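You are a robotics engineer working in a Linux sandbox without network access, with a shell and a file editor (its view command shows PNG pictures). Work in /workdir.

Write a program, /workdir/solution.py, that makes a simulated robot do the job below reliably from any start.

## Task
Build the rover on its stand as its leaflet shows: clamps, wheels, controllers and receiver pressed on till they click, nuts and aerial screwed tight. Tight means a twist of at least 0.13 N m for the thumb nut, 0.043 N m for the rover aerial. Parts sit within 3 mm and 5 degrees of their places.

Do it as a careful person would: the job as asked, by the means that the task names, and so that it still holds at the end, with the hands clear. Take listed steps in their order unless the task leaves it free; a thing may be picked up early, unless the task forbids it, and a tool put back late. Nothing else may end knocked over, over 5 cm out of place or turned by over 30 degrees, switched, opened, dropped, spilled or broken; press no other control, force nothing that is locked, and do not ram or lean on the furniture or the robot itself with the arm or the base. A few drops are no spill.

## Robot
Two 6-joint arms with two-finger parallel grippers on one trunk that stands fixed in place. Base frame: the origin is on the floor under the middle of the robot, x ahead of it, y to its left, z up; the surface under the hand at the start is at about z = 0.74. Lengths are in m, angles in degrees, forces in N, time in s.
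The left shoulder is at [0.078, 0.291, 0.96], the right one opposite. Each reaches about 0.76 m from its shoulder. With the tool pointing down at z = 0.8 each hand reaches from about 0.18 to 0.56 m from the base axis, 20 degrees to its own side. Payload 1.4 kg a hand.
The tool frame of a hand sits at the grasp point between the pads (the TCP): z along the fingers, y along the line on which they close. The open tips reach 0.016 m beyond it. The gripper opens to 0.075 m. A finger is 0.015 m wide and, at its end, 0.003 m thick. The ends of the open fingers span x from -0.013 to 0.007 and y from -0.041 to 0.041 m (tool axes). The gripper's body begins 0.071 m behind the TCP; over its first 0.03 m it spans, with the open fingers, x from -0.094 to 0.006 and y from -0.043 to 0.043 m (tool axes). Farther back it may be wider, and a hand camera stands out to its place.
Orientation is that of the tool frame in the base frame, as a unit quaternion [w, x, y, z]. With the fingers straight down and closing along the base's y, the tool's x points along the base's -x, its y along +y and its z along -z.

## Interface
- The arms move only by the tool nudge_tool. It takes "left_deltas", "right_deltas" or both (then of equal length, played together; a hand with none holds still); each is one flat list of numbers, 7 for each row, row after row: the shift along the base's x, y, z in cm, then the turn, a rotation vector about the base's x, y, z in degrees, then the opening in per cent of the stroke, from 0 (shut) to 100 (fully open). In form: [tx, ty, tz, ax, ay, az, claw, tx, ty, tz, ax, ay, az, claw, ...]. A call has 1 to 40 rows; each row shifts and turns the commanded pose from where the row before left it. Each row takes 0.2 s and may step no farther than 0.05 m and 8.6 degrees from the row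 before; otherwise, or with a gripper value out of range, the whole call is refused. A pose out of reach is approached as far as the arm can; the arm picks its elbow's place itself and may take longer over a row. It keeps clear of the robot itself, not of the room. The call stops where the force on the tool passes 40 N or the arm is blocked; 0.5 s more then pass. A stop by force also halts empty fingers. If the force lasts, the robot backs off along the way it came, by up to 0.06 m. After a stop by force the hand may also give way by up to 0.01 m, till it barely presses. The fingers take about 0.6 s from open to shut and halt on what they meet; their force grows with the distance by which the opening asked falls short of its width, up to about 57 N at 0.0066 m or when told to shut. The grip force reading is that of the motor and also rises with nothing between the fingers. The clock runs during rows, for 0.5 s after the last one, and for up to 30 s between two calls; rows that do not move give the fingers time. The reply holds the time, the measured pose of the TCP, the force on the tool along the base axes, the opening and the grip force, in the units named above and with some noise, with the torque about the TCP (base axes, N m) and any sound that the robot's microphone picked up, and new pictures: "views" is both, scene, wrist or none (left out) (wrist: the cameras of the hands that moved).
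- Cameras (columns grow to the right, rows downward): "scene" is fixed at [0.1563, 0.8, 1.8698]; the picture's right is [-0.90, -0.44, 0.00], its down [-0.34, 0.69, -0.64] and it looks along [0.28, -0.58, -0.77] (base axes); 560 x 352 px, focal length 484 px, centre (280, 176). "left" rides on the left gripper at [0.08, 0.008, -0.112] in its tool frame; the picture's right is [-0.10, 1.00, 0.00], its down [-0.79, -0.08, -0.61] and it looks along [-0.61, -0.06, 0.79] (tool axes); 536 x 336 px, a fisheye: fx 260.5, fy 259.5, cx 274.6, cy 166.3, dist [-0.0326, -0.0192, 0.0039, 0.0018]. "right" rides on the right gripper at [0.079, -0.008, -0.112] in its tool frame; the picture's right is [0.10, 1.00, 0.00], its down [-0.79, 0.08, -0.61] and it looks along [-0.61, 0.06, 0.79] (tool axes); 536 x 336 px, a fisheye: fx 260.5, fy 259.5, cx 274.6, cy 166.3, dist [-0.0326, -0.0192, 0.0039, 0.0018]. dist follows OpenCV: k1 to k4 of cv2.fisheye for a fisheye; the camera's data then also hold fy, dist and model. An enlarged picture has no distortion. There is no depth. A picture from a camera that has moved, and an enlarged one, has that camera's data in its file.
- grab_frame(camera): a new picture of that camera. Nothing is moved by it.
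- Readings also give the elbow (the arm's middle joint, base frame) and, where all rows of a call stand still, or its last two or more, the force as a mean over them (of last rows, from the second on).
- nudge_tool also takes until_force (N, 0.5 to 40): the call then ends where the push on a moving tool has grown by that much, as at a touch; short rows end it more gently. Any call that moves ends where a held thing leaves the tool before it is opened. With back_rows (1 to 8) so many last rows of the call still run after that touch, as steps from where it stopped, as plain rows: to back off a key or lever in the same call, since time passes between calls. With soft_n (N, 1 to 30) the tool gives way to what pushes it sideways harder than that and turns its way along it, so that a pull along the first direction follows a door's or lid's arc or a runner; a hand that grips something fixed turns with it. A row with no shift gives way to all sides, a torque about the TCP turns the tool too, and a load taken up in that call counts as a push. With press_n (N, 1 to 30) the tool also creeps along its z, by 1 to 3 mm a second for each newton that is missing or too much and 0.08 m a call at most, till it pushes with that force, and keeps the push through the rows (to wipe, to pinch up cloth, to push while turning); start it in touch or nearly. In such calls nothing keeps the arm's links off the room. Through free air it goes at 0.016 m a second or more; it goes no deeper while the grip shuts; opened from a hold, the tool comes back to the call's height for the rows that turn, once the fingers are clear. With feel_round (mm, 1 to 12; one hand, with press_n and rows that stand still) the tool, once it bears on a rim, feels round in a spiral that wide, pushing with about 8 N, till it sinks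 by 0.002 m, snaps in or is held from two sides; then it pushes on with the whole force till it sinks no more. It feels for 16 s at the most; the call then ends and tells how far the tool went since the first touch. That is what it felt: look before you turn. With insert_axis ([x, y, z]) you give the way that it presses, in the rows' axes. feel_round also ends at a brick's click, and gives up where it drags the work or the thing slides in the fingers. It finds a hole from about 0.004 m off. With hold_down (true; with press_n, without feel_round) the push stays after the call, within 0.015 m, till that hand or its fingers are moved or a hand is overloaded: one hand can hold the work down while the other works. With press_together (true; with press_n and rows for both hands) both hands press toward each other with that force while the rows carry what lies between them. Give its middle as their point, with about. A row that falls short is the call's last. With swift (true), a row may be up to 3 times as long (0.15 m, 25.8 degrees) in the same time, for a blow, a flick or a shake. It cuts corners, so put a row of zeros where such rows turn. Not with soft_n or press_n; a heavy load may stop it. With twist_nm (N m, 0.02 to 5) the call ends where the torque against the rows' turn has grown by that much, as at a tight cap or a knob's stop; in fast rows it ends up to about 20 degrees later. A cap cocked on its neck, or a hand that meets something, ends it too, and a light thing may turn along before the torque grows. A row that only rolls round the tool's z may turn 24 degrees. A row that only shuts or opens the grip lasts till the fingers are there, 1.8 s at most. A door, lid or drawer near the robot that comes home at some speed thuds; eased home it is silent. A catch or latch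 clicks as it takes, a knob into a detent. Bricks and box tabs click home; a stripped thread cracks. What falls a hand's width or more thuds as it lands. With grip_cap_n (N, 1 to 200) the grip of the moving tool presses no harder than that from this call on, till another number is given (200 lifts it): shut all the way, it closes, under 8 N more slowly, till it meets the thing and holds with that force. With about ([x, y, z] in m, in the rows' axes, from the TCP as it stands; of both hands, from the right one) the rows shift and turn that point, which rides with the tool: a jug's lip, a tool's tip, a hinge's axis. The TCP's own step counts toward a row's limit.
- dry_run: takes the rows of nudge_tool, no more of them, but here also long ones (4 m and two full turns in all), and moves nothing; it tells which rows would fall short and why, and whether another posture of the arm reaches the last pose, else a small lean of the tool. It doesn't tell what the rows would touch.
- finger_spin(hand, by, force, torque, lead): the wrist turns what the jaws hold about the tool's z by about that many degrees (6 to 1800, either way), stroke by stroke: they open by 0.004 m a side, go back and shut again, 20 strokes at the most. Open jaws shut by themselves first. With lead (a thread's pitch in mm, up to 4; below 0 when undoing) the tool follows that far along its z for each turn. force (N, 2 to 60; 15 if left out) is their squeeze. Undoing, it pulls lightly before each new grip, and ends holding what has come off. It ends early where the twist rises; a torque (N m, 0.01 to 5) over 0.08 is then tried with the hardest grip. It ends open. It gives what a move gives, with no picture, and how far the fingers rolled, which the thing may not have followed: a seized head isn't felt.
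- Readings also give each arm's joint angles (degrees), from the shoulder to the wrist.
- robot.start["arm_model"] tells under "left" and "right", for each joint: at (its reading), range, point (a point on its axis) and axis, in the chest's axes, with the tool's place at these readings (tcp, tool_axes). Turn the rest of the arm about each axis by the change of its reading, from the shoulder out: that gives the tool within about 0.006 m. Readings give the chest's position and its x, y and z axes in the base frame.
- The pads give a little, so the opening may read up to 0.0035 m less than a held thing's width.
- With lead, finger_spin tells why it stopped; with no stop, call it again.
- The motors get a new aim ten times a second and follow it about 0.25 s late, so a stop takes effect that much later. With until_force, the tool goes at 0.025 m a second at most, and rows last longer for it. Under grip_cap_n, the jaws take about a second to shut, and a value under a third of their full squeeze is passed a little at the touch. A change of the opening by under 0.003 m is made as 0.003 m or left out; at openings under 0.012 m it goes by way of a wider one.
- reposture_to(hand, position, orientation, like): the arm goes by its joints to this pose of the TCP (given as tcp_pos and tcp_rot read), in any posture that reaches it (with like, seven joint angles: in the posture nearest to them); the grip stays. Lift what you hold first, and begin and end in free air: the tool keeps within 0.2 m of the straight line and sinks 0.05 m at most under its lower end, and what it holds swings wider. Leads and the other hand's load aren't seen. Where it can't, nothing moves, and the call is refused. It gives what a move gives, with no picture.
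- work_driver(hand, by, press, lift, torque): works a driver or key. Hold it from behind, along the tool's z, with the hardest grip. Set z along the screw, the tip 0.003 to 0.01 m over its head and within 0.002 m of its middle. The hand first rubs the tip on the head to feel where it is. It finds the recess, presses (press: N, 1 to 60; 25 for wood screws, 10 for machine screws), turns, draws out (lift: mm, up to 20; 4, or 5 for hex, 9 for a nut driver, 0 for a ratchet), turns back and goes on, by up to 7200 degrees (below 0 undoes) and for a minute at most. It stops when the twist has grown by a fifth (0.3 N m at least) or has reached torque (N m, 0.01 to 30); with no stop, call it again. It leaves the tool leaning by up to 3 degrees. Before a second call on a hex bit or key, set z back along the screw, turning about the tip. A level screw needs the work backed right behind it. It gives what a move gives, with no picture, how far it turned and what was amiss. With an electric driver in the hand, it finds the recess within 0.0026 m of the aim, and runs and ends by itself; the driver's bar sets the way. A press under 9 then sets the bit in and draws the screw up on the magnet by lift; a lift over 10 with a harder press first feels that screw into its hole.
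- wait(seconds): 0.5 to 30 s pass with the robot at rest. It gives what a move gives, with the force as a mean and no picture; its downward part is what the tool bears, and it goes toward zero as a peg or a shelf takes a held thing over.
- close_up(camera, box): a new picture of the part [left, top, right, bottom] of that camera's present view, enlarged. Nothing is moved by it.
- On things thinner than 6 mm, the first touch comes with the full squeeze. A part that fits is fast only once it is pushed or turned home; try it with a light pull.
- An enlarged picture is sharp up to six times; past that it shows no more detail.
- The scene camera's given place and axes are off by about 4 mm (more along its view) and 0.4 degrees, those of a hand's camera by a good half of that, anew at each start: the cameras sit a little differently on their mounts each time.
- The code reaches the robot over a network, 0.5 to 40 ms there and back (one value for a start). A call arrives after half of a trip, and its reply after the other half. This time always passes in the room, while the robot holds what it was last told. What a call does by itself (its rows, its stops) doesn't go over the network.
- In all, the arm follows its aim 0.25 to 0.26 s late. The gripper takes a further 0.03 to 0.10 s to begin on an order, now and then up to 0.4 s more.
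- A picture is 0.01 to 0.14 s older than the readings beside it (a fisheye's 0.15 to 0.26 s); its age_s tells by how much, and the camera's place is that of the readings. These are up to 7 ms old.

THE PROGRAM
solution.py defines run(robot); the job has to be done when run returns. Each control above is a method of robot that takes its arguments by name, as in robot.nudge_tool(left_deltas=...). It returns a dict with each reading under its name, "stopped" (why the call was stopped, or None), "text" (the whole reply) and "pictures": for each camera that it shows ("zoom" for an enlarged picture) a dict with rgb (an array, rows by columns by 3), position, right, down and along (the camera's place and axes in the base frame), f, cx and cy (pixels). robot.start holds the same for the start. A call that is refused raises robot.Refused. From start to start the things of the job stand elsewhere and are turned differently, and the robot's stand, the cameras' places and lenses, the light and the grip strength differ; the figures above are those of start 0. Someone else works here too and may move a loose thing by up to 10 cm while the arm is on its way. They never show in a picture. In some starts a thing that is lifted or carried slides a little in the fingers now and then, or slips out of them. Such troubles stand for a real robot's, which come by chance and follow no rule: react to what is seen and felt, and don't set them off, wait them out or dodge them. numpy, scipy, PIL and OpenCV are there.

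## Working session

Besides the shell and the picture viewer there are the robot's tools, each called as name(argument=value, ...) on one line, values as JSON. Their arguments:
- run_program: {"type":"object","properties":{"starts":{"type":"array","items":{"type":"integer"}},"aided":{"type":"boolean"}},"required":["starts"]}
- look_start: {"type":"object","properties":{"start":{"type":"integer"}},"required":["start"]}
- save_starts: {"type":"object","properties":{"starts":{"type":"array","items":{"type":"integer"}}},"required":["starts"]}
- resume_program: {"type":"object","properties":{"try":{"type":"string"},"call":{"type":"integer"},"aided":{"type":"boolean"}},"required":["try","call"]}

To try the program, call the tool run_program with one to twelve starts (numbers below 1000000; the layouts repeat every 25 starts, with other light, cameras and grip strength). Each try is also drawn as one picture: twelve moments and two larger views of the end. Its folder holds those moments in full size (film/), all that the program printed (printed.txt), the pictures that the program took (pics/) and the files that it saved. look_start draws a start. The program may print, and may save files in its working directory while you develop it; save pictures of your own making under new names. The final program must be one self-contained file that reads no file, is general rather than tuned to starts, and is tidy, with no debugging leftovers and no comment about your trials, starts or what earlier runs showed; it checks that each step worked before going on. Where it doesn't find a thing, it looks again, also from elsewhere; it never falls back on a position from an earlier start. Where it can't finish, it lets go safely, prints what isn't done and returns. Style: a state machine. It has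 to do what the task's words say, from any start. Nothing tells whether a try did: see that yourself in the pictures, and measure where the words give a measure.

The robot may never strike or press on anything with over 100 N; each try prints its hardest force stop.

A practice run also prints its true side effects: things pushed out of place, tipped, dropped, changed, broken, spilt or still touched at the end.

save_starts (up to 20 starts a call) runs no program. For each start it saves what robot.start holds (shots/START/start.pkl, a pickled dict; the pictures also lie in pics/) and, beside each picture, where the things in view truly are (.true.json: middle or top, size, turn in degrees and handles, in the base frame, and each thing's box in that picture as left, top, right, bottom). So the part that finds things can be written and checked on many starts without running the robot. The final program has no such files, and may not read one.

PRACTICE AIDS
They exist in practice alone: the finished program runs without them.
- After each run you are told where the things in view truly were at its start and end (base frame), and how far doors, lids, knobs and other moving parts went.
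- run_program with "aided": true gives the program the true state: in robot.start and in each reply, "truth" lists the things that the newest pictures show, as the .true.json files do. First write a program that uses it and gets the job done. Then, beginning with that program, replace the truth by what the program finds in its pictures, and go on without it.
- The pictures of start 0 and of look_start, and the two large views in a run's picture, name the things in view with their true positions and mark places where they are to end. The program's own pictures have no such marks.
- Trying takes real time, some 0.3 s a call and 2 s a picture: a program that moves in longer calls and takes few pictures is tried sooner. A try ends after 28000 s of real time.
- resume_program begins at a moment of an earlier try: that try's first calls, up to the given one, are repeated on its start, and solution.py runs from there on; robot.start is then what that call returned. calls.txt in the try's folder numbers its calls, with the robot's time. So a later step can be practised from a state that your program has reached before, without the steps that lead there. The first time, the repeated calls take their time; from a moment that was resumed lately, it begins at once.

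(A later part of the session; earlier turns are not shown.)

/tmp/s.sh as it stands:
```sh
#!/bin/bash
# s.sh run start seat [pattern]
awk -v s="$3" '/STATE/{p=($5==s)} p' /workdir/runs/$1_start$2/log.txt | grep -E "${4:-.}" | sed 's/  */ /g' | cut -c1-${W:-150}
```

View /tmp/a.png

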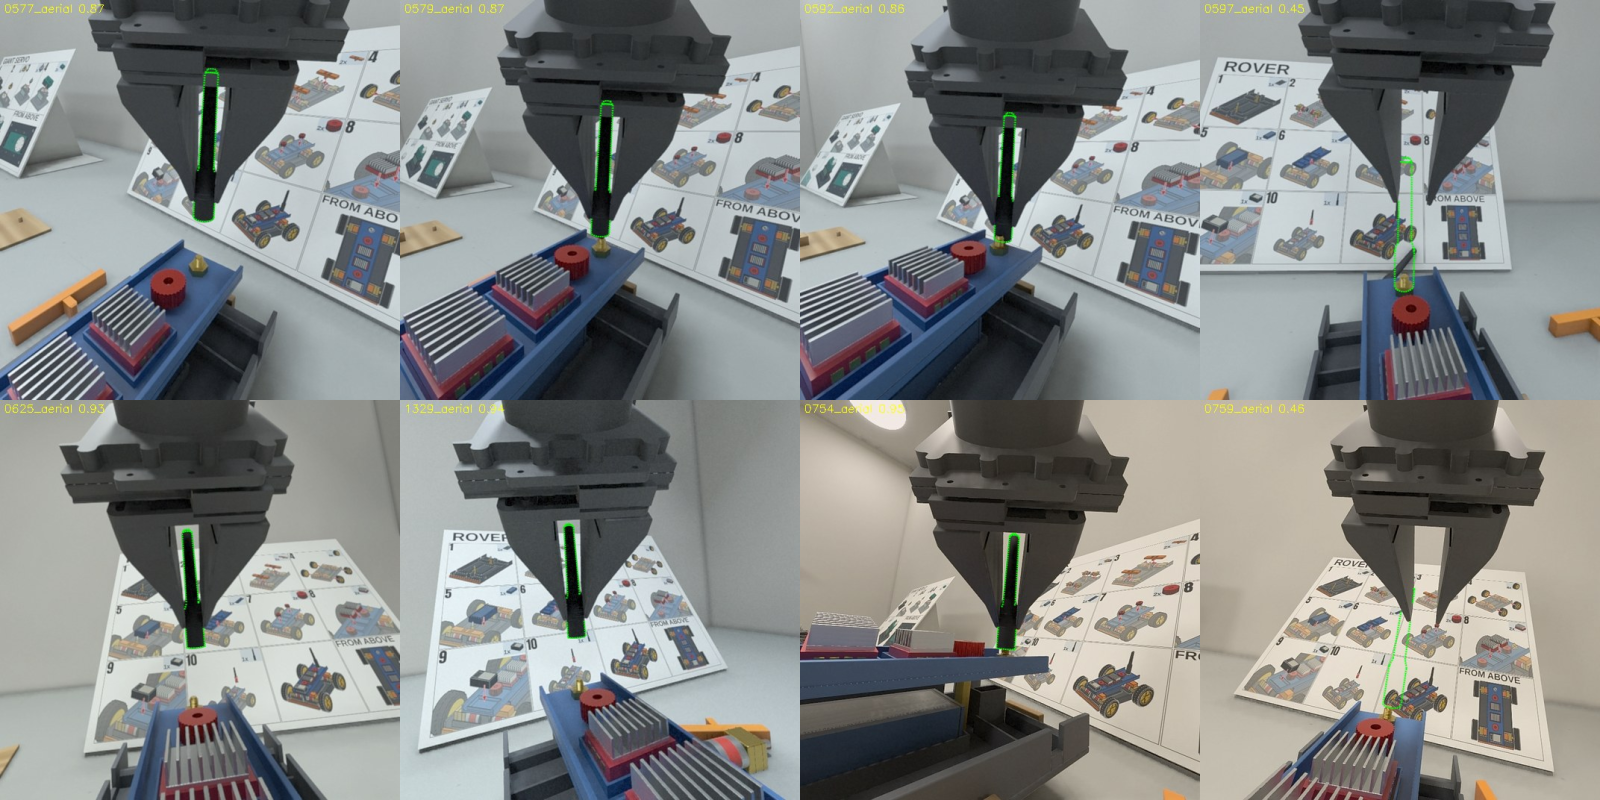

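```bash
cd /workdir; P="STATE|TROUBLE|ROUTE|aim |grip |MISFIT|SKIP|vice|squeezed|heard|press|advance|pushed|twisted|flat"; export W=125; echo == 26; /tmp/s.sh 025 26 7 "$P" | head -32; echo == 33; /tmp/s.sh 025 33 9 "STATE|ROUTE|found w|see wheel" | head -12; echo == 25;  /tmp/s.sh 025 25 15 "$P" | sed -n '/STATE fit/,$p' | head -40
```

```text
== 26
[560 882s] STATE plan 7 wheel
[560 882s] ROUTE right 20.0 1.16 [ 535.28 -372.49 772.09]
[560 882s] STATE inspect 7 wheel
[563 892s] STATE plan 7 wheel
[563 892s] ROUTE right 20.0 1.17 [ 535.55 -375.31 772.09]
[563 892s] STATE take 7 wheel
[571 901s] grip 19.3 for 20.0 [-0.08 -0.09 0.04 0.02 -0.34 -1.1 ]
[574 904s] STATE fit 7 wheel
[576 908s] aim 20.7 [ 0.69 -0. 12.58] room 24.21 2.43
[578 910s] aim 18.7 [ 0.78 -0. -4.36] room 25.44 1.99
[583 915s] advance 8.23 [ 0.07 -0. -1.24]
[584 916s] advance 7.75 [-0.96 0. -2.48]
[585 917s] pushed (3,) 3.68 [ 0.96 -0. -2.47]
[586 919s] advance 5.54 [-0.7 0. -3.23]
[587 920s] pushed (3,) 3.47 [ 0.26 -0. -3.59]
[590 921s] aim 7.65 [ 0.81 -0. -5.52] room 24.98 1.04
[595 927s] advance 7.85 [ 1.7 -0.01 -0.6 ]
[596 928s] pushed (3,) 4.42 [ 0.91 -0. -0.9 ]
[597 929s] advance 0.41 [ 0.09 -0. -1.19]
[600 931s] aim -1.87 [ 2.75 -0.01 -2.33] room 28.87 3.23
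[603 936s] STATE check 7 wheel
[604 936s] MISFIT wheel [-0.53 -1.64 -0.08] 0.41 0.81
[604 936s] STATE fasten 7 wheel
[612 946s] vice [ 0.64 -1.44 0.07 2.75 1.5 11.49] 37.01 38.2 [ 9.1 -39.33 18.59]
[613 948s] squeezed [ -0.83 -0.9 -1.16 4.69 -10.02 4.74] 19.2 False
[616 952s] STATE check 7 wheel
[617 952s] MISFIT wheel [ -0.03 -9.85 -14.54] 17.29 0.8
[617 952s] STATE plan 7 wheel
[617 952s] STATE finish 7 wheel
[617 952s] SKIPPED 7 wheel
[617 952s] STATE choose 7 wheel
== 33
[589 1020s] STATE plan 9 wheel
[589 1020s] STATE finish 9 wheel
[589 1020s] STATE choose 9 wheel
== 25
[494 942s] STATE fit 15 controller
[496 949s] aim 26.96 [-2.35 -5.9 0. ] room 17.36 5.75
[498 952s] aim 8.6 [0.11 0.99 0. ] room 24.31 3.74
[506 962s] flat [-0.91 0.05 0.67 -5.06 -7.67 2.11]
[507 963s] twisted [-1.11 0.53 0.5 -3.97 -6.82 2.38]
[510 965s] aim 3.47 [-5.65 4.42 0. ] room 22.79 3.35
[518 976s] flat [ 1.21 0.19 0.45 -4.15 2.81 0.38]
[519 978s] twisted [ 1.08 0.14 0.25 -2.52 2.5 -1.1 ]
[522 979s] aim -0.93 [0.92 2.47 0. ] room 22.87 4.25
[524 984s] press [ 0. 0. -12.] 0.0 [-0.25 -0.11 -0.02 -0.15 -0.51 -1.18] [-0.1 0.8 4.8]
[525 987s] press [ 0. 0.45 -18. ] 0.0 [-0.65 -0.52 -0. -0.88 -1.45 -0.87] [-6.5 0.9 1.9]
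[526 990s] press [ 4.67 4.67 -24. ] 0.0 [-0.88 0.34 -0.45 -0.41 -1.73 -1.38] [ 2.9 -1. 4.5]
[527 992s] press [ 6.93 6.93 -28. ] 0.05 [-0.18 0.49 -0.13 -0.09 -0.27 -1.79] [5.4 0.1 3.8]
[528 995s] press [ 7.92 7.92 -32. ] 0.2 [-0.29 0.11 -0.28 -0.1 -2.08 -1.66] [ 9.7 -0.7 3.3]
[532 1000s] STATE check 15 controller
[533 1000s] MISFIT controller [-1.38 -2.74 -1.04] 9.92 0.48
[533 1000s] STATE fasten 15 controller
[539 1014s] press [ 0. 0. -12.] 0.0 [ 0.01 0.03 -0.05 0.45 -0.45 0.58] [-11.4 -5.2 3.7]
[540 1017s] press [ 0. 0. -18.] 0.0 [ 0.01 -0.08 0.07 0.46 -0.48 0.47] [-8.6 -4.2 4.4]
[541 1019s] press [ 3.6 -0. -24. ] 0.0 [ 0.29 -0.61 0.11 0.14 -0.37 0.9 ] [-2.1 -0.6 2.3]
[542 1022s] press [ 6.09 1.63 -28. ] 0.0 [-0.07 -0.22 0.02 0.53 -0.54 0.86] [5.8 2. 4.5]
[547 1029s] STATE check 15 controller
[548 1029s] MISFIT controller [0.35 6.6 2.47] 10.21 0.65
[548 1029s] STATE fasten 15 controller
[554 1041s] press [ 0. 0. -12.] 0.0 [ 0.27 0. -0.1 -0.52 0.27 1.63] [-1.6 0.3 3.7]
[555 1043s] press [ 0. 0. -18.] 0.0 [-0.01 0.33 0.05 -0.5 0.04 0.86] [-8.4 -3.7 4.1]
[556 1046s] press [ 3. -0. -24.] 0.0 [ 0.11 0.11 0.14 -0.32 0.22 0.74] [-10.9 -3.7 3.7]
[557 1049s] press [ 5.41 1.45 -28. ] 0.0 [-0.12 0.33 -0.08 -0.39 -0.32 0.77] [-5.9 -2.6 2.1]
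[562 1056s] STATE check 15 controller
[563 1056s] MISFIT controller [0.69 6.89 2.25] 10.09 0.85
[563 1056s] STATE fasten 15 controller
[569 1070s] press [ 0. 0. -12.] 0.0 [-0.23 0.34 -0.01 -0.33 -0.25 0.93] [1.5 0.6 5. ]
[570 1072s] press [ 0. 0. -18.] 0.0 [-0.03 0.03 -0.11 -1. 0.16 0.58] [-8.1 -2.9 3.5]
[571 1075s] press [ 3. -0. -24.] 0.0 [-0.14 0.42 -0.16 -0.45 0.5 1.11] [8.6 4.6 5.3]
[572 1078s] press [ 5.6 -0. -28. ] 0.0 [-0.09 -0.06 0.09 -0.73 0.21 0.99] [6.6 3.8 5.1]
[577 1085s] STATE check 15 controller
[578 1085s] MISFIT controller [ 3.9 2.22 -5.33] 6.08 0.63
[578 1085s] STATE fasten 15 controller
[584 1102s] press [ 0. 0. -12.] 0.0 [ 0.04 0.09 0.1 -1.15 0.6 0.02] [-10.5 -4.1 2.4]
[585 1104s] press [ 0. 0. -18.] 0.0 [ 0.1 -0.21 -0.04 -0.77 0.44 0.57] [7.6 3.3 5.7]
```

```bash
cd /workdir; wc -l src/*.py; cat src/h_skills.py
```

```text
   179 src/a_geometry.py
   128 src/b_models.py
   267 src/c_vision.py
   261 src/d_arms.py
   174 src/e_world.py
   337 src/f_plan.py
   305 src/g_job.py
   416 src/h_skills.py
   218 src/i_machine.py
  2285 total
from g_job import *  #dev


# ---------------------------------------------------------------- handling parts

SQUEEZE = {'aerial': 25, 'nut': 25}
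FENCED = ('battery', 'controller', 'receiver')
ALIKE_BOTH_WAYS = ('clamp', 'deck', 'receiver')


def size_of(thing):
    return np.linalg.norm(SURFACES[thing.name], axis=1).max()


class Fitting:
    """The moves that bring a held part into its seat: goal is its pose there, way the side from which it comes."""

    def __init__(self, arm, seat, goal, base):
        self.arm, self.seat, self.thing, self.goal = arm, seat, arm.load, goal
        self.in_base, self.way = inv(base) @ goal, base[:3, :3] @ seat.way
        self.misses, self.offset, self.sighted = 0, np.zeros(3), False

    def part(self, height):
        return nudged(self.goal @ shift(z=np.interp(height / MM, *self.seat.sway)), height * self.way + self.offset)

    def tool(self, height):
        return self.part(height) @ inv(self.thing.local)

    def height(self):
        return (self.thing.pose - self.goal)[:3, 3] @ self.way

    def aside(self):
        return (self.thing.pose - self.part(self.height()))[:3, 3]

    def hover(self, height):
        self.arm.line(self.tool(height), 0.004, 0)
        self.arm.settle(self.tool(height), 0.7 + 1.5 * np.abs(self.way), self.thing.local)

    def push(self, force, inward=0.0):
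        """Pushes the part toward its seat, and back along its own axis."""
        self.arm.lean_on(self.arm.pose, -force * self.way - inward * self.goal[:3, 2], self.thing.pose[:3, 3], still=0)

    def advance(self):
        """Moves the part in until it is home or stuck. A motor that rests on the wall is slid off it."""
        while self.height() > MM:
            target = max(self.height() - 7 * MM, -2.5 * MM)
            self.arm.follow([self.tool(h) for h in np.linspace(self.height(), target, 5)[1:]], 0)
            say('     advance', self.height() / MM, self.aside() / MM)  #dev
            on_wall = self.seat.name == 'motor' and abs(self.height() / MM - WALL_TOP) < 2.7
            for force in ((0.7, 2.5), (2.5, 1.5)) if on_wall else ((3,),):
                if self.height() > target + 3.5 * MM:
                    self.push(*force)
                    say('     pushed ', force, self.height() / MM, self.aside() / MM)  #dev
            if self.height() > target + 3.5 * MM:
                return

    def peck(self, tries):
        """Sets the part in. Where it meets a rim, it is lifted and set down anew, ever farther round the aim."""
        for _ in range(tries):
            self.hover(min(self.height(), self.seat.rim) + 3.5 * MM)
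            self.advance()
            if self.height() < self.seat.inside:
                return
            self.arm.allow_for(-self.aside())
            self.misses += 1
            self.offset = np.clip(0.3 * (self.misses - 2), 0, 2.5) * MM * rz(137 * self.misses)[:2, 0] @ square_to(self.way)

    def tip_in(self, corner):
        """Dips one corner of a flat-bottomed part into its fence, pushes it into the fence's corner and lays it flat."""
        arm, rim, size = self.arm, self.seat.rim, self.thing.solids[0].corners[:, :2].max(0)
        point, slopes, outward = np.r_[size * corner, 0], np.degrees(2 * MM / size) * corner, np.r_[corner, 0]

        def tool(share, inset, height):
            tilted = pose(rx(-share * slopes[1]) @ ry(share * slopes[0]), point - inset * outward + UP * height)
            return self.goal @ tilted @ pose(None, -point) @ inv(self.thing.local)

        arm.line(nudged(arm.pose, UP * max(rim + 2 * MM - self.height(), 0)), still=0)
        arm.line(tool(1, 1.8 * MM, rim + 2 * MM), 0.005, 0)
        arm.settle(tool(1, 1.8 * MM, rim + 2 * MM), (1, 1, 1.3), self.thing.local @ pose(None, point))
        arm.line(tool(1, 1.8 * MM, rim - 3.5 * MM), 0.002, 0)
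        say('     dipped', move(inv(self.goal) @ self.thing.pose, point) / MM - point / MM)  #dev
        sideways, at = self.goal[:3, :3] @ outward * 1.3, move(self.goal, point)
        arm.lean_on(tool(1, 0, rim - 3 * MM), sideways, at, steps=3, still=0)
        say('     cornered', move(inv(self.goal) @ self.thing.pose, point) / MM - point / MM)  #dev
        arm.send([arm.pushing(tool(k, 0, rim - 3 * MM), sideways - 2.5 * (1 - k) * UP, at) for k in np.linspace(0.85, 0, 6)])
        say('     flat', six_numbers(inv(self.goal) @ self.thing.pose))  #dev
        arm.send([arm.pushing(self.tool(0), 0.5 * sideways - 3.5 * UP, self.goal[:3, 3], twist)
                  for twist in (0.2, 0.2, -0.2, -0.2, 0)])
        say('     twisted', six_numbers(inv(self.goal) @ self.thing.pose))  #dev

    def corners(self):
        """The part's corners, those farthest from the hand first."""
        toward = (self.goal[:3, :3].T @ self.arm.pose[:3, 2])[:2]
        return sorted(np.array([(1, 1), (1, -1), (-1, 1), (-1, -1)]), key=lambda corner: -corner @ toward)

    def start_thread(self):
        """Gives a threaded part its first clockwise turn, so that it stays on its stud."""
        axis, start = pose(None, self.thing.pose[:3, 3]), self.arm.pose
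        self.arm.follow([nudged(axis @ pose(rz(-a)) @ inv(axis) @ start, -2.5 * MM * UP) for a in range(5, FIRST_TURN + 1, 5)])


class Handler(Workbench):
    """Takes parts, lays them down, fits and fastens them."""

    def sight(self, thing, view, guess, covariance, tries=30):
        """A thing's pose as a view shows it near a guess, and how sure that is."""
        others, guess = self.bodies(view, thing), inv(view.pose) @ guess
        fit = locate(view, thing.solids, guess, covariance, others, tries)
        trace(thing.name, view, fit, thing.solids, others, guess, likelihood(view, thing.solids, fit, others))  #dev
        return view.pose @ fit.pose, likelihood(view, thing.solids, fit, others)

    def resting(self, thing):
        """How a loose thing should lie, going by where it was last seen, and how far it may differ from that."""
        M, rest, far = thing.pose, thing.rest, thing.spread
        racks = [t for t in self.things if t.name == 'rack' and t is not thing]
        under = [move(inv(t.pose) @ M, SURFACES[thing.name])[:, :2] / MM - (53, 0) for t in racks]
        if rest is None or any((np.abs(p) < (86, 48)).all(1).any() for p in under):
            return M, doubt([2, 2, far / 2 + 1, far, far, 2.5], level(M))
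        M = pose(rz(heading((M @ inv(rest))[:, 0])), (*M[:2, 3], TABLE + rest[2, 3])) @ pose(rest[:3, :3])
        return M, doubt([0.4, 0.4, far / 2 + 1, far, far, 0.7], level(M))

    def refresh(self, thing, view, least=0.36):
        """Takes a loose thing's pose from a view; tells whether it was found there."""
        guess, covariance = self.resting(thing)
        M, sure = self.sight(thing, view, guess, covariance + view.arm.calibration.doubt(view, guess))
        if thing.name in ALIKE_BOTH_WAYS and thing.spread > 3:
            middle = move(M, thing.solids[0].centre)
            turned = pose(rz(180), middle) @ pose(None, -middle) @ M
            other = self.sight(thing, view, turned, doubt([1, 1, 2, 2, 2, 1.5], level(turned)), 8)
            M, sure = max((M, sure), other, key=lambda seen: seen[1])
        if sure < least:
            return False
        for t in self.things:
            if t.home is thing and t.spread > 4:
                t.put(M @ inv(thing.pose) @ t.pose)
        thing.put(M)
        thing.spread = 2.0
        return True

    def in_sight(self, arm, M, thing):
        return self.openness(arm, M, move(thing.pose, SURFACES[thing.name][::9]), thing)

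    def inspect(self, thing, carry=None):
        """Looks at a part and its neighbours, if it can from the side that the hand will come from; tells whether it is there."""
        stances = []
        if carry:
            M = nudged(carry.take.tool, -0.09 * carry.take.tool[:3, 2])
            M[2, 3] += max(0, TABLE + HEADROOM - move(M, hand_shape(STROKE)[2])[:, 2].min())
            stances = [(carry.arm, M)] if carry.arm.room(M) > 2 and self.in_sight(carry.arm, M, thing) > 0.6 else []
        for arm, M in (stances + self.viewpoints(move(thing.pose, SURFACES[thing.name][::9]), thing))[:2]:
            arm.claw = 100.0
            self.travel(arm, M, 2)
            view = arm.look(thing.pose[:3, 3], 0.11)
            for t in self.things:
                if t.parent is None and t not in (self.chassis, thing) and t.spread > 4 \
                        and view.inside(view.pixel(move(inv(view.pose), t.pose[:3, 3])), 30):
                    self.refresh(t, view, 0.5)
            if self.refresh(thing, view):
                return True
        return False

    def last_look(self, arm, thing):
        """Looks at a part from just before it, unless something hides it; tells whether it is still there."""
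        return self.in_sight(arm, arm.pose, thing) < 0.45 or self.refresh(thing, arm.look(thing.pose[:3, 3], size_of(thing) + 0.02))

    def take(self, arm, hold):
        """Picks a part up; tells whether it was still there."""
        thing, way = hold.thing, way_out(hold.tool)
        tool_in_part, likeness = inv(thing.pose) @ hold.tool, inv(thing.pose) @ hold.part
        arm.claw = 100 * hold.opening / STROKE
        arm.tried.append(hold.tool)
        above = nudged(hold.tool, HOVER * way)
        if np.abs(gap(arm.pose, above)[:3]).max() > 25 or np.abs(gap(arm.pose, above)[3:5]).max() > 90:
            self.travel(arm, above, 0)
        else:
            arm.line(nudged(above, UP * 0.01), 0.025, 0)
        arm.line(nudged(hold.tool, 0.7 * HOVER * way), still=2)
        if not self.last_look(arm, thing):
            return False
        self.pinch(arm, hold, thing.pose @ tool_in_part, thing.pose @ likeness, way)
        arm.line(nudged(arm.pose, UP * 0.015), 0.005, 0)
        arm.line(nudged(arm.pose, UP * 0.03), still=2)
        self.feel_load(arm.look(thing.pose[:3, 3], size_of(thing) + 0.01))
        return True

    def pinch(self, arm, hold, tool, part, way):
        """Comes along a way to the pose tool and shuts on the part, which the fingers then set straight."""
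        thing = hold.thing
        arm.follow([nudged(tool, k * HOVER * way) for k in (0.55, 0.55, 0.4, 0.25, 0.1, 0)], 0)
        arm.settle(tool, (1.2, 1.2, 1.3), tries=4)
        arm.open_to(0, 4, grip_cap_n=SQUEEZE.get(thing.name, 200))
        say('   grip', arm.width / MM, 'for', hold.width / MM, gap(tool, arm.pose))  #dev
        if not -3 * MM < arm.width - hold.width < 4 * MM:
            thing.spread = 5.0
            raise Trouble(f'the fingers missed the {thing.name}')
        miss = six_numbers(inv(tool) @ arm.pose) * (0, 1, 0, 1, 0, 1)
        thing.put(arm.pose @ inv(tool @ small_pose(miss)) @ part, arm)
        arm.load = thing

    def feel_load(self, view):
        """Takes from a hand's view how its part sits in the fingers."""
        arm, thing = view.arm, view.arm.load
        at = inv(thing.local) @ pose(None, PAD)
        best = self.sight(thing, view, thing.pose, doubt([0.7, 3, 0.7, 1, 0.5, 1], at), 15)
        if best[1] < 0.45:
            wide = self.sight(thing, view, thing.pose, doubt([2, 10, 2, 4, 1, 4], at), 50)
            best = wide if wide[1] > max(best[1] + 0.06, 0.36) else best
        if best[1] > 0.28:
            thing.put(best[0], arm)

    def draw_back(self, arm, opening):
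        """Eases off, opens the fingers and takes them away."""
        start = arm.pose
        arm.line(start, still=0)
        arm.open_to(opening, 2)
        arm.follow([nudged(start, d * MM * way_out(start)) for d in (3, 7, 12, 20, 32, 45)], 2)

    def let_go(self, arm, opening, parent=None):
        arm.load.put(arm.load.pose, parent)
        arm.load = None
        self.draw_back(arm, opening)

    def lay_down(self, arm, hold):
        thing = arm.load
        self.travel(arm, nudged(hold.part @ inv(thing.local), UP * 0.04), 2)
        self.feel_load(arm.look(thing.pose[:3, 3], size_of(thing) + 0.01))
        tool = hold.part @ inv(thing.local)
        arm.line(nudged(tool, UP * 0.014), still=0)
        arm.line(nudged(tool, -UP * 3 * MM), 0.005)
        self.let_go(arm, hold.opening)
        thing.spread = 4.0

    def drag(self, thing):
        """Drags a part that no grip can reach to a nearer or freer place."""
        plan = best_drag(self.arms, thing, self.points(thing), self.later_points(thing))
        if plan is None:
            raise Trouble(f'the {thing.name} is out of reach')
        (arm, path, force), before = plan, thing.pose
        arm.claw = 0.0
        self.travel(arm, nudged(path[0], UP * 0.028), 2)
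        self.last_look(arm, thing)
        path = nudged(path, (thing.pose - before)[:3, 3])
        start, ahead = path[0], move(path[-1], PAD) - move(path[0], PAD)
        above, ahead = nudged(start, UP * (4 if force else 11) * MM), ahead / np.linalg.norm(ahead)
        arm.tried.append(start)
        arm.line(above, 0.008, 0)
        arm.settle(above, (1.5, 1.5, 2))
        arm.line(start, 0.003, 0)
        arm.lean_on(start, -force * UP, move(start, PAD), still=0)
        arm.send([arm.pushing(M, max(force, 0.7) * (0.7 * ahead - UP), move(M, PAD)) for M in path[1:]], 1)
        say('   dragged', force, gap(path[-1], arm.pose), gap(start, path[-1])[3:])  #dev
        thing.put(nudged(thing.pose, (move(arm.pose, PAD) - move(start, PAD)) * (1, 1, 0)))
        arm.lean_on(arm.pose, np.zeros(3), move(arm.pose, PAD), still=0)
        arm.line(nudged(arm.pose, UP * 0.03 - 0.005 * ahead), 0.006)

    # ------------------------------------------------------------ fitting and fastening

    def sight_base(self, seat, view):
        """The pose of the thing that a seat is on, as a view shows it, or None."""
        base, chassis = self.base_of(seat), self.sight_chassis(view)
        if chassis is None or base is self.chassis:
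            return chassis
        M, sure = self.sight(base, view, chassis @ base.local, doubt([0.15, 0.15, 0.3, 0.4, 0.4, 0.3]), 3)
        return M if sure > 0.35 else chassis @ base.local

    def correction(self, seat, arm):
        """The motion from where a seat is taken to be to where the arm's camera shows it."""
        base = self.base_of(seat).pose
        seen = self.sight_base(seat, arm.look((base @ seat.home)[:3, 3], 0.1))
        return np.eye(4) if seen is None else seen @ inv(base)

    def aim(self, fitting, radius):
        """Looks at the held part and its seat together."""
        arm = fitting.arm
        view = arm.look(fitting.goal[:3, 3] + fitting.seat.rim * fitting.way, radius)
        self.feel_load(view)
        base = self.sight_base(fitting.seat, view)
        if base is not None:
            fitting.goal, fitting.sighted = base @ fitting.in_base, True
        tool = fitting.goal @ inv(fitting.thing.local)
        say('   aim', fitting.height() / MM, fitting.aside() / MM, 'room', arm.room(tool), clearance(tool, arm.width + MM, self.points()) / MM)  #dev
        if fitting.height() > fitting.seat.inside and (arm.room(tool, LOW[2]) < -4 or clearance(tool, arm.width + MM, self.points()) < -2 * MM):
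            raise Trouble(f'the {fitting.thing.name} sits badly in the fingers')

    def insert(self, fitting):
        """Brings the held part before its seat and sets it in."""
        arm, seat, radius = fitting.arm, fitting.seat, 0.025 + size_of(fitting.thing)
        arm.tried.append(fitting.tool(0))
        self.travel(arm, nudged(fitting.tool(seat.rim + 0.012), 0.02 * UP), 2)
        self.aim(fitting, 0.11)
        arm.line(fitting.tool(seat.rim + 0.006), 0.008, 2)
        self.aim(fitting, radius)
        if not fitting.sighted:
            raise Trouble(f'the seat of the {seat.name} cannot be seen')
        for attempt in range(6):
            if seat.name in FENCED and attempt % 3 < 2:
                fitting.tip_in(fitting.corners()[attempt % 3])
            else:
                fitting.peck(3)
            fitting.push(1)
            arm.send([], 1)
            self.aim(fitting, radius)
            if arm.clicked or fitting.height() < seat.inside:
                return
        raise Trouble(f'the {seat.name} does not go into its seat')

    def misfit(self, seat, arm):
        """Looks at a part in its seat. Returns how proud it stands (mm), how far aside (mm) and how far it leans; or None.
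        One view tells distance poorly, so the part is first looked for on the line along which it went in."""
        thing, base = seat.thing, self.base_of(seat)
        view = arm.look(thing.pose[:3, 3], 0.03 + size_of(thing))
        seen = self.sight_base(seat, view)
        if seen is None:
            return None
        guess = seen @ inv(base.pose) @ thing.pose
        home = min(seen @ seat.home @ likenesses(thing.name), key=lambda M: np.abs(M - guess).sum())
        in_line = nudged(home, seen[:3, :3] @ seat.way * max((inv(seen) @ guess - seat.home)[:3, 3] @ seat.way, 0) / 2)
        M, sure = self.sight(thing, view, in_line, doubt([1, 1, 1, *(0.6 + 3 * np.abs(seat.way))], level(in_line)), 12)
        for sigmas, tries in (([3, 3, 2, 1.5, 1.5, 2.5], 20), ([8, 8, 8, 5, 5, 5], 60)):
            if sure < 0.6:
                other = self.sight(thing, view, guess, doubt(sigmas, level(guess)), tries)
                M, sure = other if other[1] > sure + 0.08 else (M, sure)
        if sure < 0.35:
            return None
        M = inv(seen) @ M
        thing.put(base.pose @ M, self.chassis)
        off, lean = (M - seat.home)[:3, 3] / MM, np.degrees(np.arccos(min(M[:3, 2] @ seat.home[:3, 2], 1)))
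        say('   MISFIT', seat.name, off, lean, sure)  #dev
        return off @ seat.way, np.linalg.norm(np.cross(off, seat.way)), lean

    def squeeze(self, seat):
        """Presses a wheel home by shutting the fingers on it and the wall behind it; returns the arm that did it."""
        thing, base = seat.thing, self.chassis.pose
        proud = np.clip((inv(base) @ thing.pose - seat.home)[:3, 3] @ seat.way, MM, seat.rim)
        thing.put(base @ nudged(seat.home, proud * seat.way), self.chassis)
        hub = seat.home[:3, 3] + (proud + 10 * MM) * seat.way
        arm, tool, opening = next(vices(self.arms, base, hub, self.points()), (None,) * 3)
        if arm is None:
            return self.poke(seat, PRESSES)
        arm.tried.append(tool)
        arm.claw, arm.clicked = 100 * (opening + 4 * MM) / STROKE, False
        self.travel(arm, nudged(tool, HOVER * way_out(tool)), 2)
        tool = self.correction(seat, arm) @ tool
        arm.follow([nudged(tool, d * MM * way_out(tool)) for d in (40, 32, 24)], 0)
        arm.claw = 100 * (opening + MM) / STROKE
        arm.follow([nudged(tool, d * MM * way_out(tool)) for d in (18, 14, 10, 5, 0)], 0)
        arm.settle(tool, (1.5, 2.5, 1.5), tries=4)
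        say('   vice', gap(tool, arm.pose), opening / MM, arm.width / MM, turn_vector(tool[:3, :3] @ np.diag([-1, 1, -1.0])))  #dev
        arm.open_to(0, 6, grip_cap_n=200)
        say('   squeezed', gap(tool, arm.pose), arm.width / MM, arm.clicked)  #dev
        self.draw_back(arm, opening + MM)
        return arm

    def poke(self, seat, forces):
        """Presses a part home with the shut fingers; returns the arm that did it."""
        thing, base = seat.thing, self.base_of(seat).pose
        way, home = base[:3, :3] @ seat.way, base @ seat.home
        point = home[:3, 3] + way * (move(pose(home[:3, :3]), SURFACES[thing.name]) @ way).max()
        proud = max((thing.pose - home)[:3, 3] @ way, 0)
        arm, tool = next(pokes(self.arms, point, -way, self.points(thing), min(max(forces), 26)), (None, None))
        if arm is None:
            raise Trouble(f'there is no room to press on the {thing.name}')
        arm.tried.append(tool)
        arm.claw, arm.clicked = 0.0, False
        self.travel(arm, nudged(tool, way * (proud + 0.015) + UP * 0.02), 2)
        seen = self.correction(seat, arm)
        tool, point = seen @ tool, move(seen, point)
        arm.line(nudged(tool, way * (proud + 0.004)), 0.006, 0)
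        arm.settle(nudged(tool, way * (proud + 0.004)), (1.5, 1.5, 1.5))
        arm.line(tool, 0.003, 0)
        arm.press(tool, -way, point, forces)
        arm.line(nudged(tool, way * 0.015), 0.004, 0)
        arm.claw = 70.0
        arm.line(nudged(tool, way * 0.02 + UP * 0.025), still=2)
        thing.put(home, self.chassis)
        return arm

    def stroke(self, arm, path, width, grip, **options):
        """Grips a threaded part, turns it along a path of tool poses and goes back with open fingers.
        Returns the share of the path that the part was held through, and why the turn was stopped, if it was."""
        arm.settle(path[0], (1.5, 1.5, 1.8), tries=2)
        arm.open_to(0, 1, grip_cap_n=grip)
        held, at = abs(arm.width - width) < 3 * MM, gap(path[0], arm.pose)
        stopped = arm.send(arm.led([nudged(M, -UP * (2 + grip / 15) * MM) for M in path[1:]]), **options) if held else None
        k = int(np.argmin([abs(gap(arm.pose, M)[2]) for M in path]))
        say('   stroke grip', grip, 'w', arm.width / MM, 'at', at[3:], 'end', k, len(path), gap(path[k], arm.pose), 'T', arm.torque, stopped)  #dev
        arm.open_to(width + 0.008, 1)
        arm.follow(path[k::-1], 0)
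        return k / (len(path) - 1), stopped

    def screw(self, seat):
        """Runs a threaded part down with a light grip, and tightens it with one that slips before the thread strips."""
        thread, base, width = THREADS[seat.name], self.base_of(seat).pose, GRIPS[seat.name][0].width
        arm, tools = best_arc(self.arms, Station(seat.name, base @ seat.home, self.points(seat.thing), UP))
        if len(tools) < 3:
            raise Trouble(f'there is no room to turn the {seat.name}')
        height = np.clip((seat.thing.pose - base @ seat.home)[2, 3], 0, thread.length * MM)
        arm.claw = 100 * (width + 0.008) / STROKE
        self.travel(arm, nudged(tools[0], UP * height + 0.035 * way_out(tools[0])), 2)
        tools = self.correction(seat, arm) @ tools
        path = [tools[0]] + [M for A, B in zip(tools, tools[1:]) for M in steps_between(A, B, 1, 8)]
        arm.line(nudged(path[0], UP * height), 0.008, 0)
        say('   ARC', arm.hand, len(tools), np.degrees(np.arccos(-tools[0][2, 2])), height / MM)  #dev
        sweep, left, resisted = 15 * (len(tools) - 1), height / MM / thread.pitch * 360, 0
        while left > -900 and resisted < 2:
            here = [nudged(M, UP * max(left, 0) / 360 * thread.pitch * MM) for M in path]
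            if left > 400:
                share, stopped = self.stroke(arm, here, width, 10)
            else:
                share, stopped = self.stroke(arm, here, width, thread.grip, twist_nm=1.15 * thread.tight)
                resisted = resisted + 1 if stopped and 'left the tool' not in stopped else 0
            left -= max(share * sweep, 15)
            say('     left', left)  #dev
        arm.follow([nudged(arm.pose, d * MM * way_out(arm.pose)) for d in (5, 12, 20, 32, 45)], 2)
        seat.thing.put(base @ seat.home, self.chassis)
        return arm, resisted == 2
```

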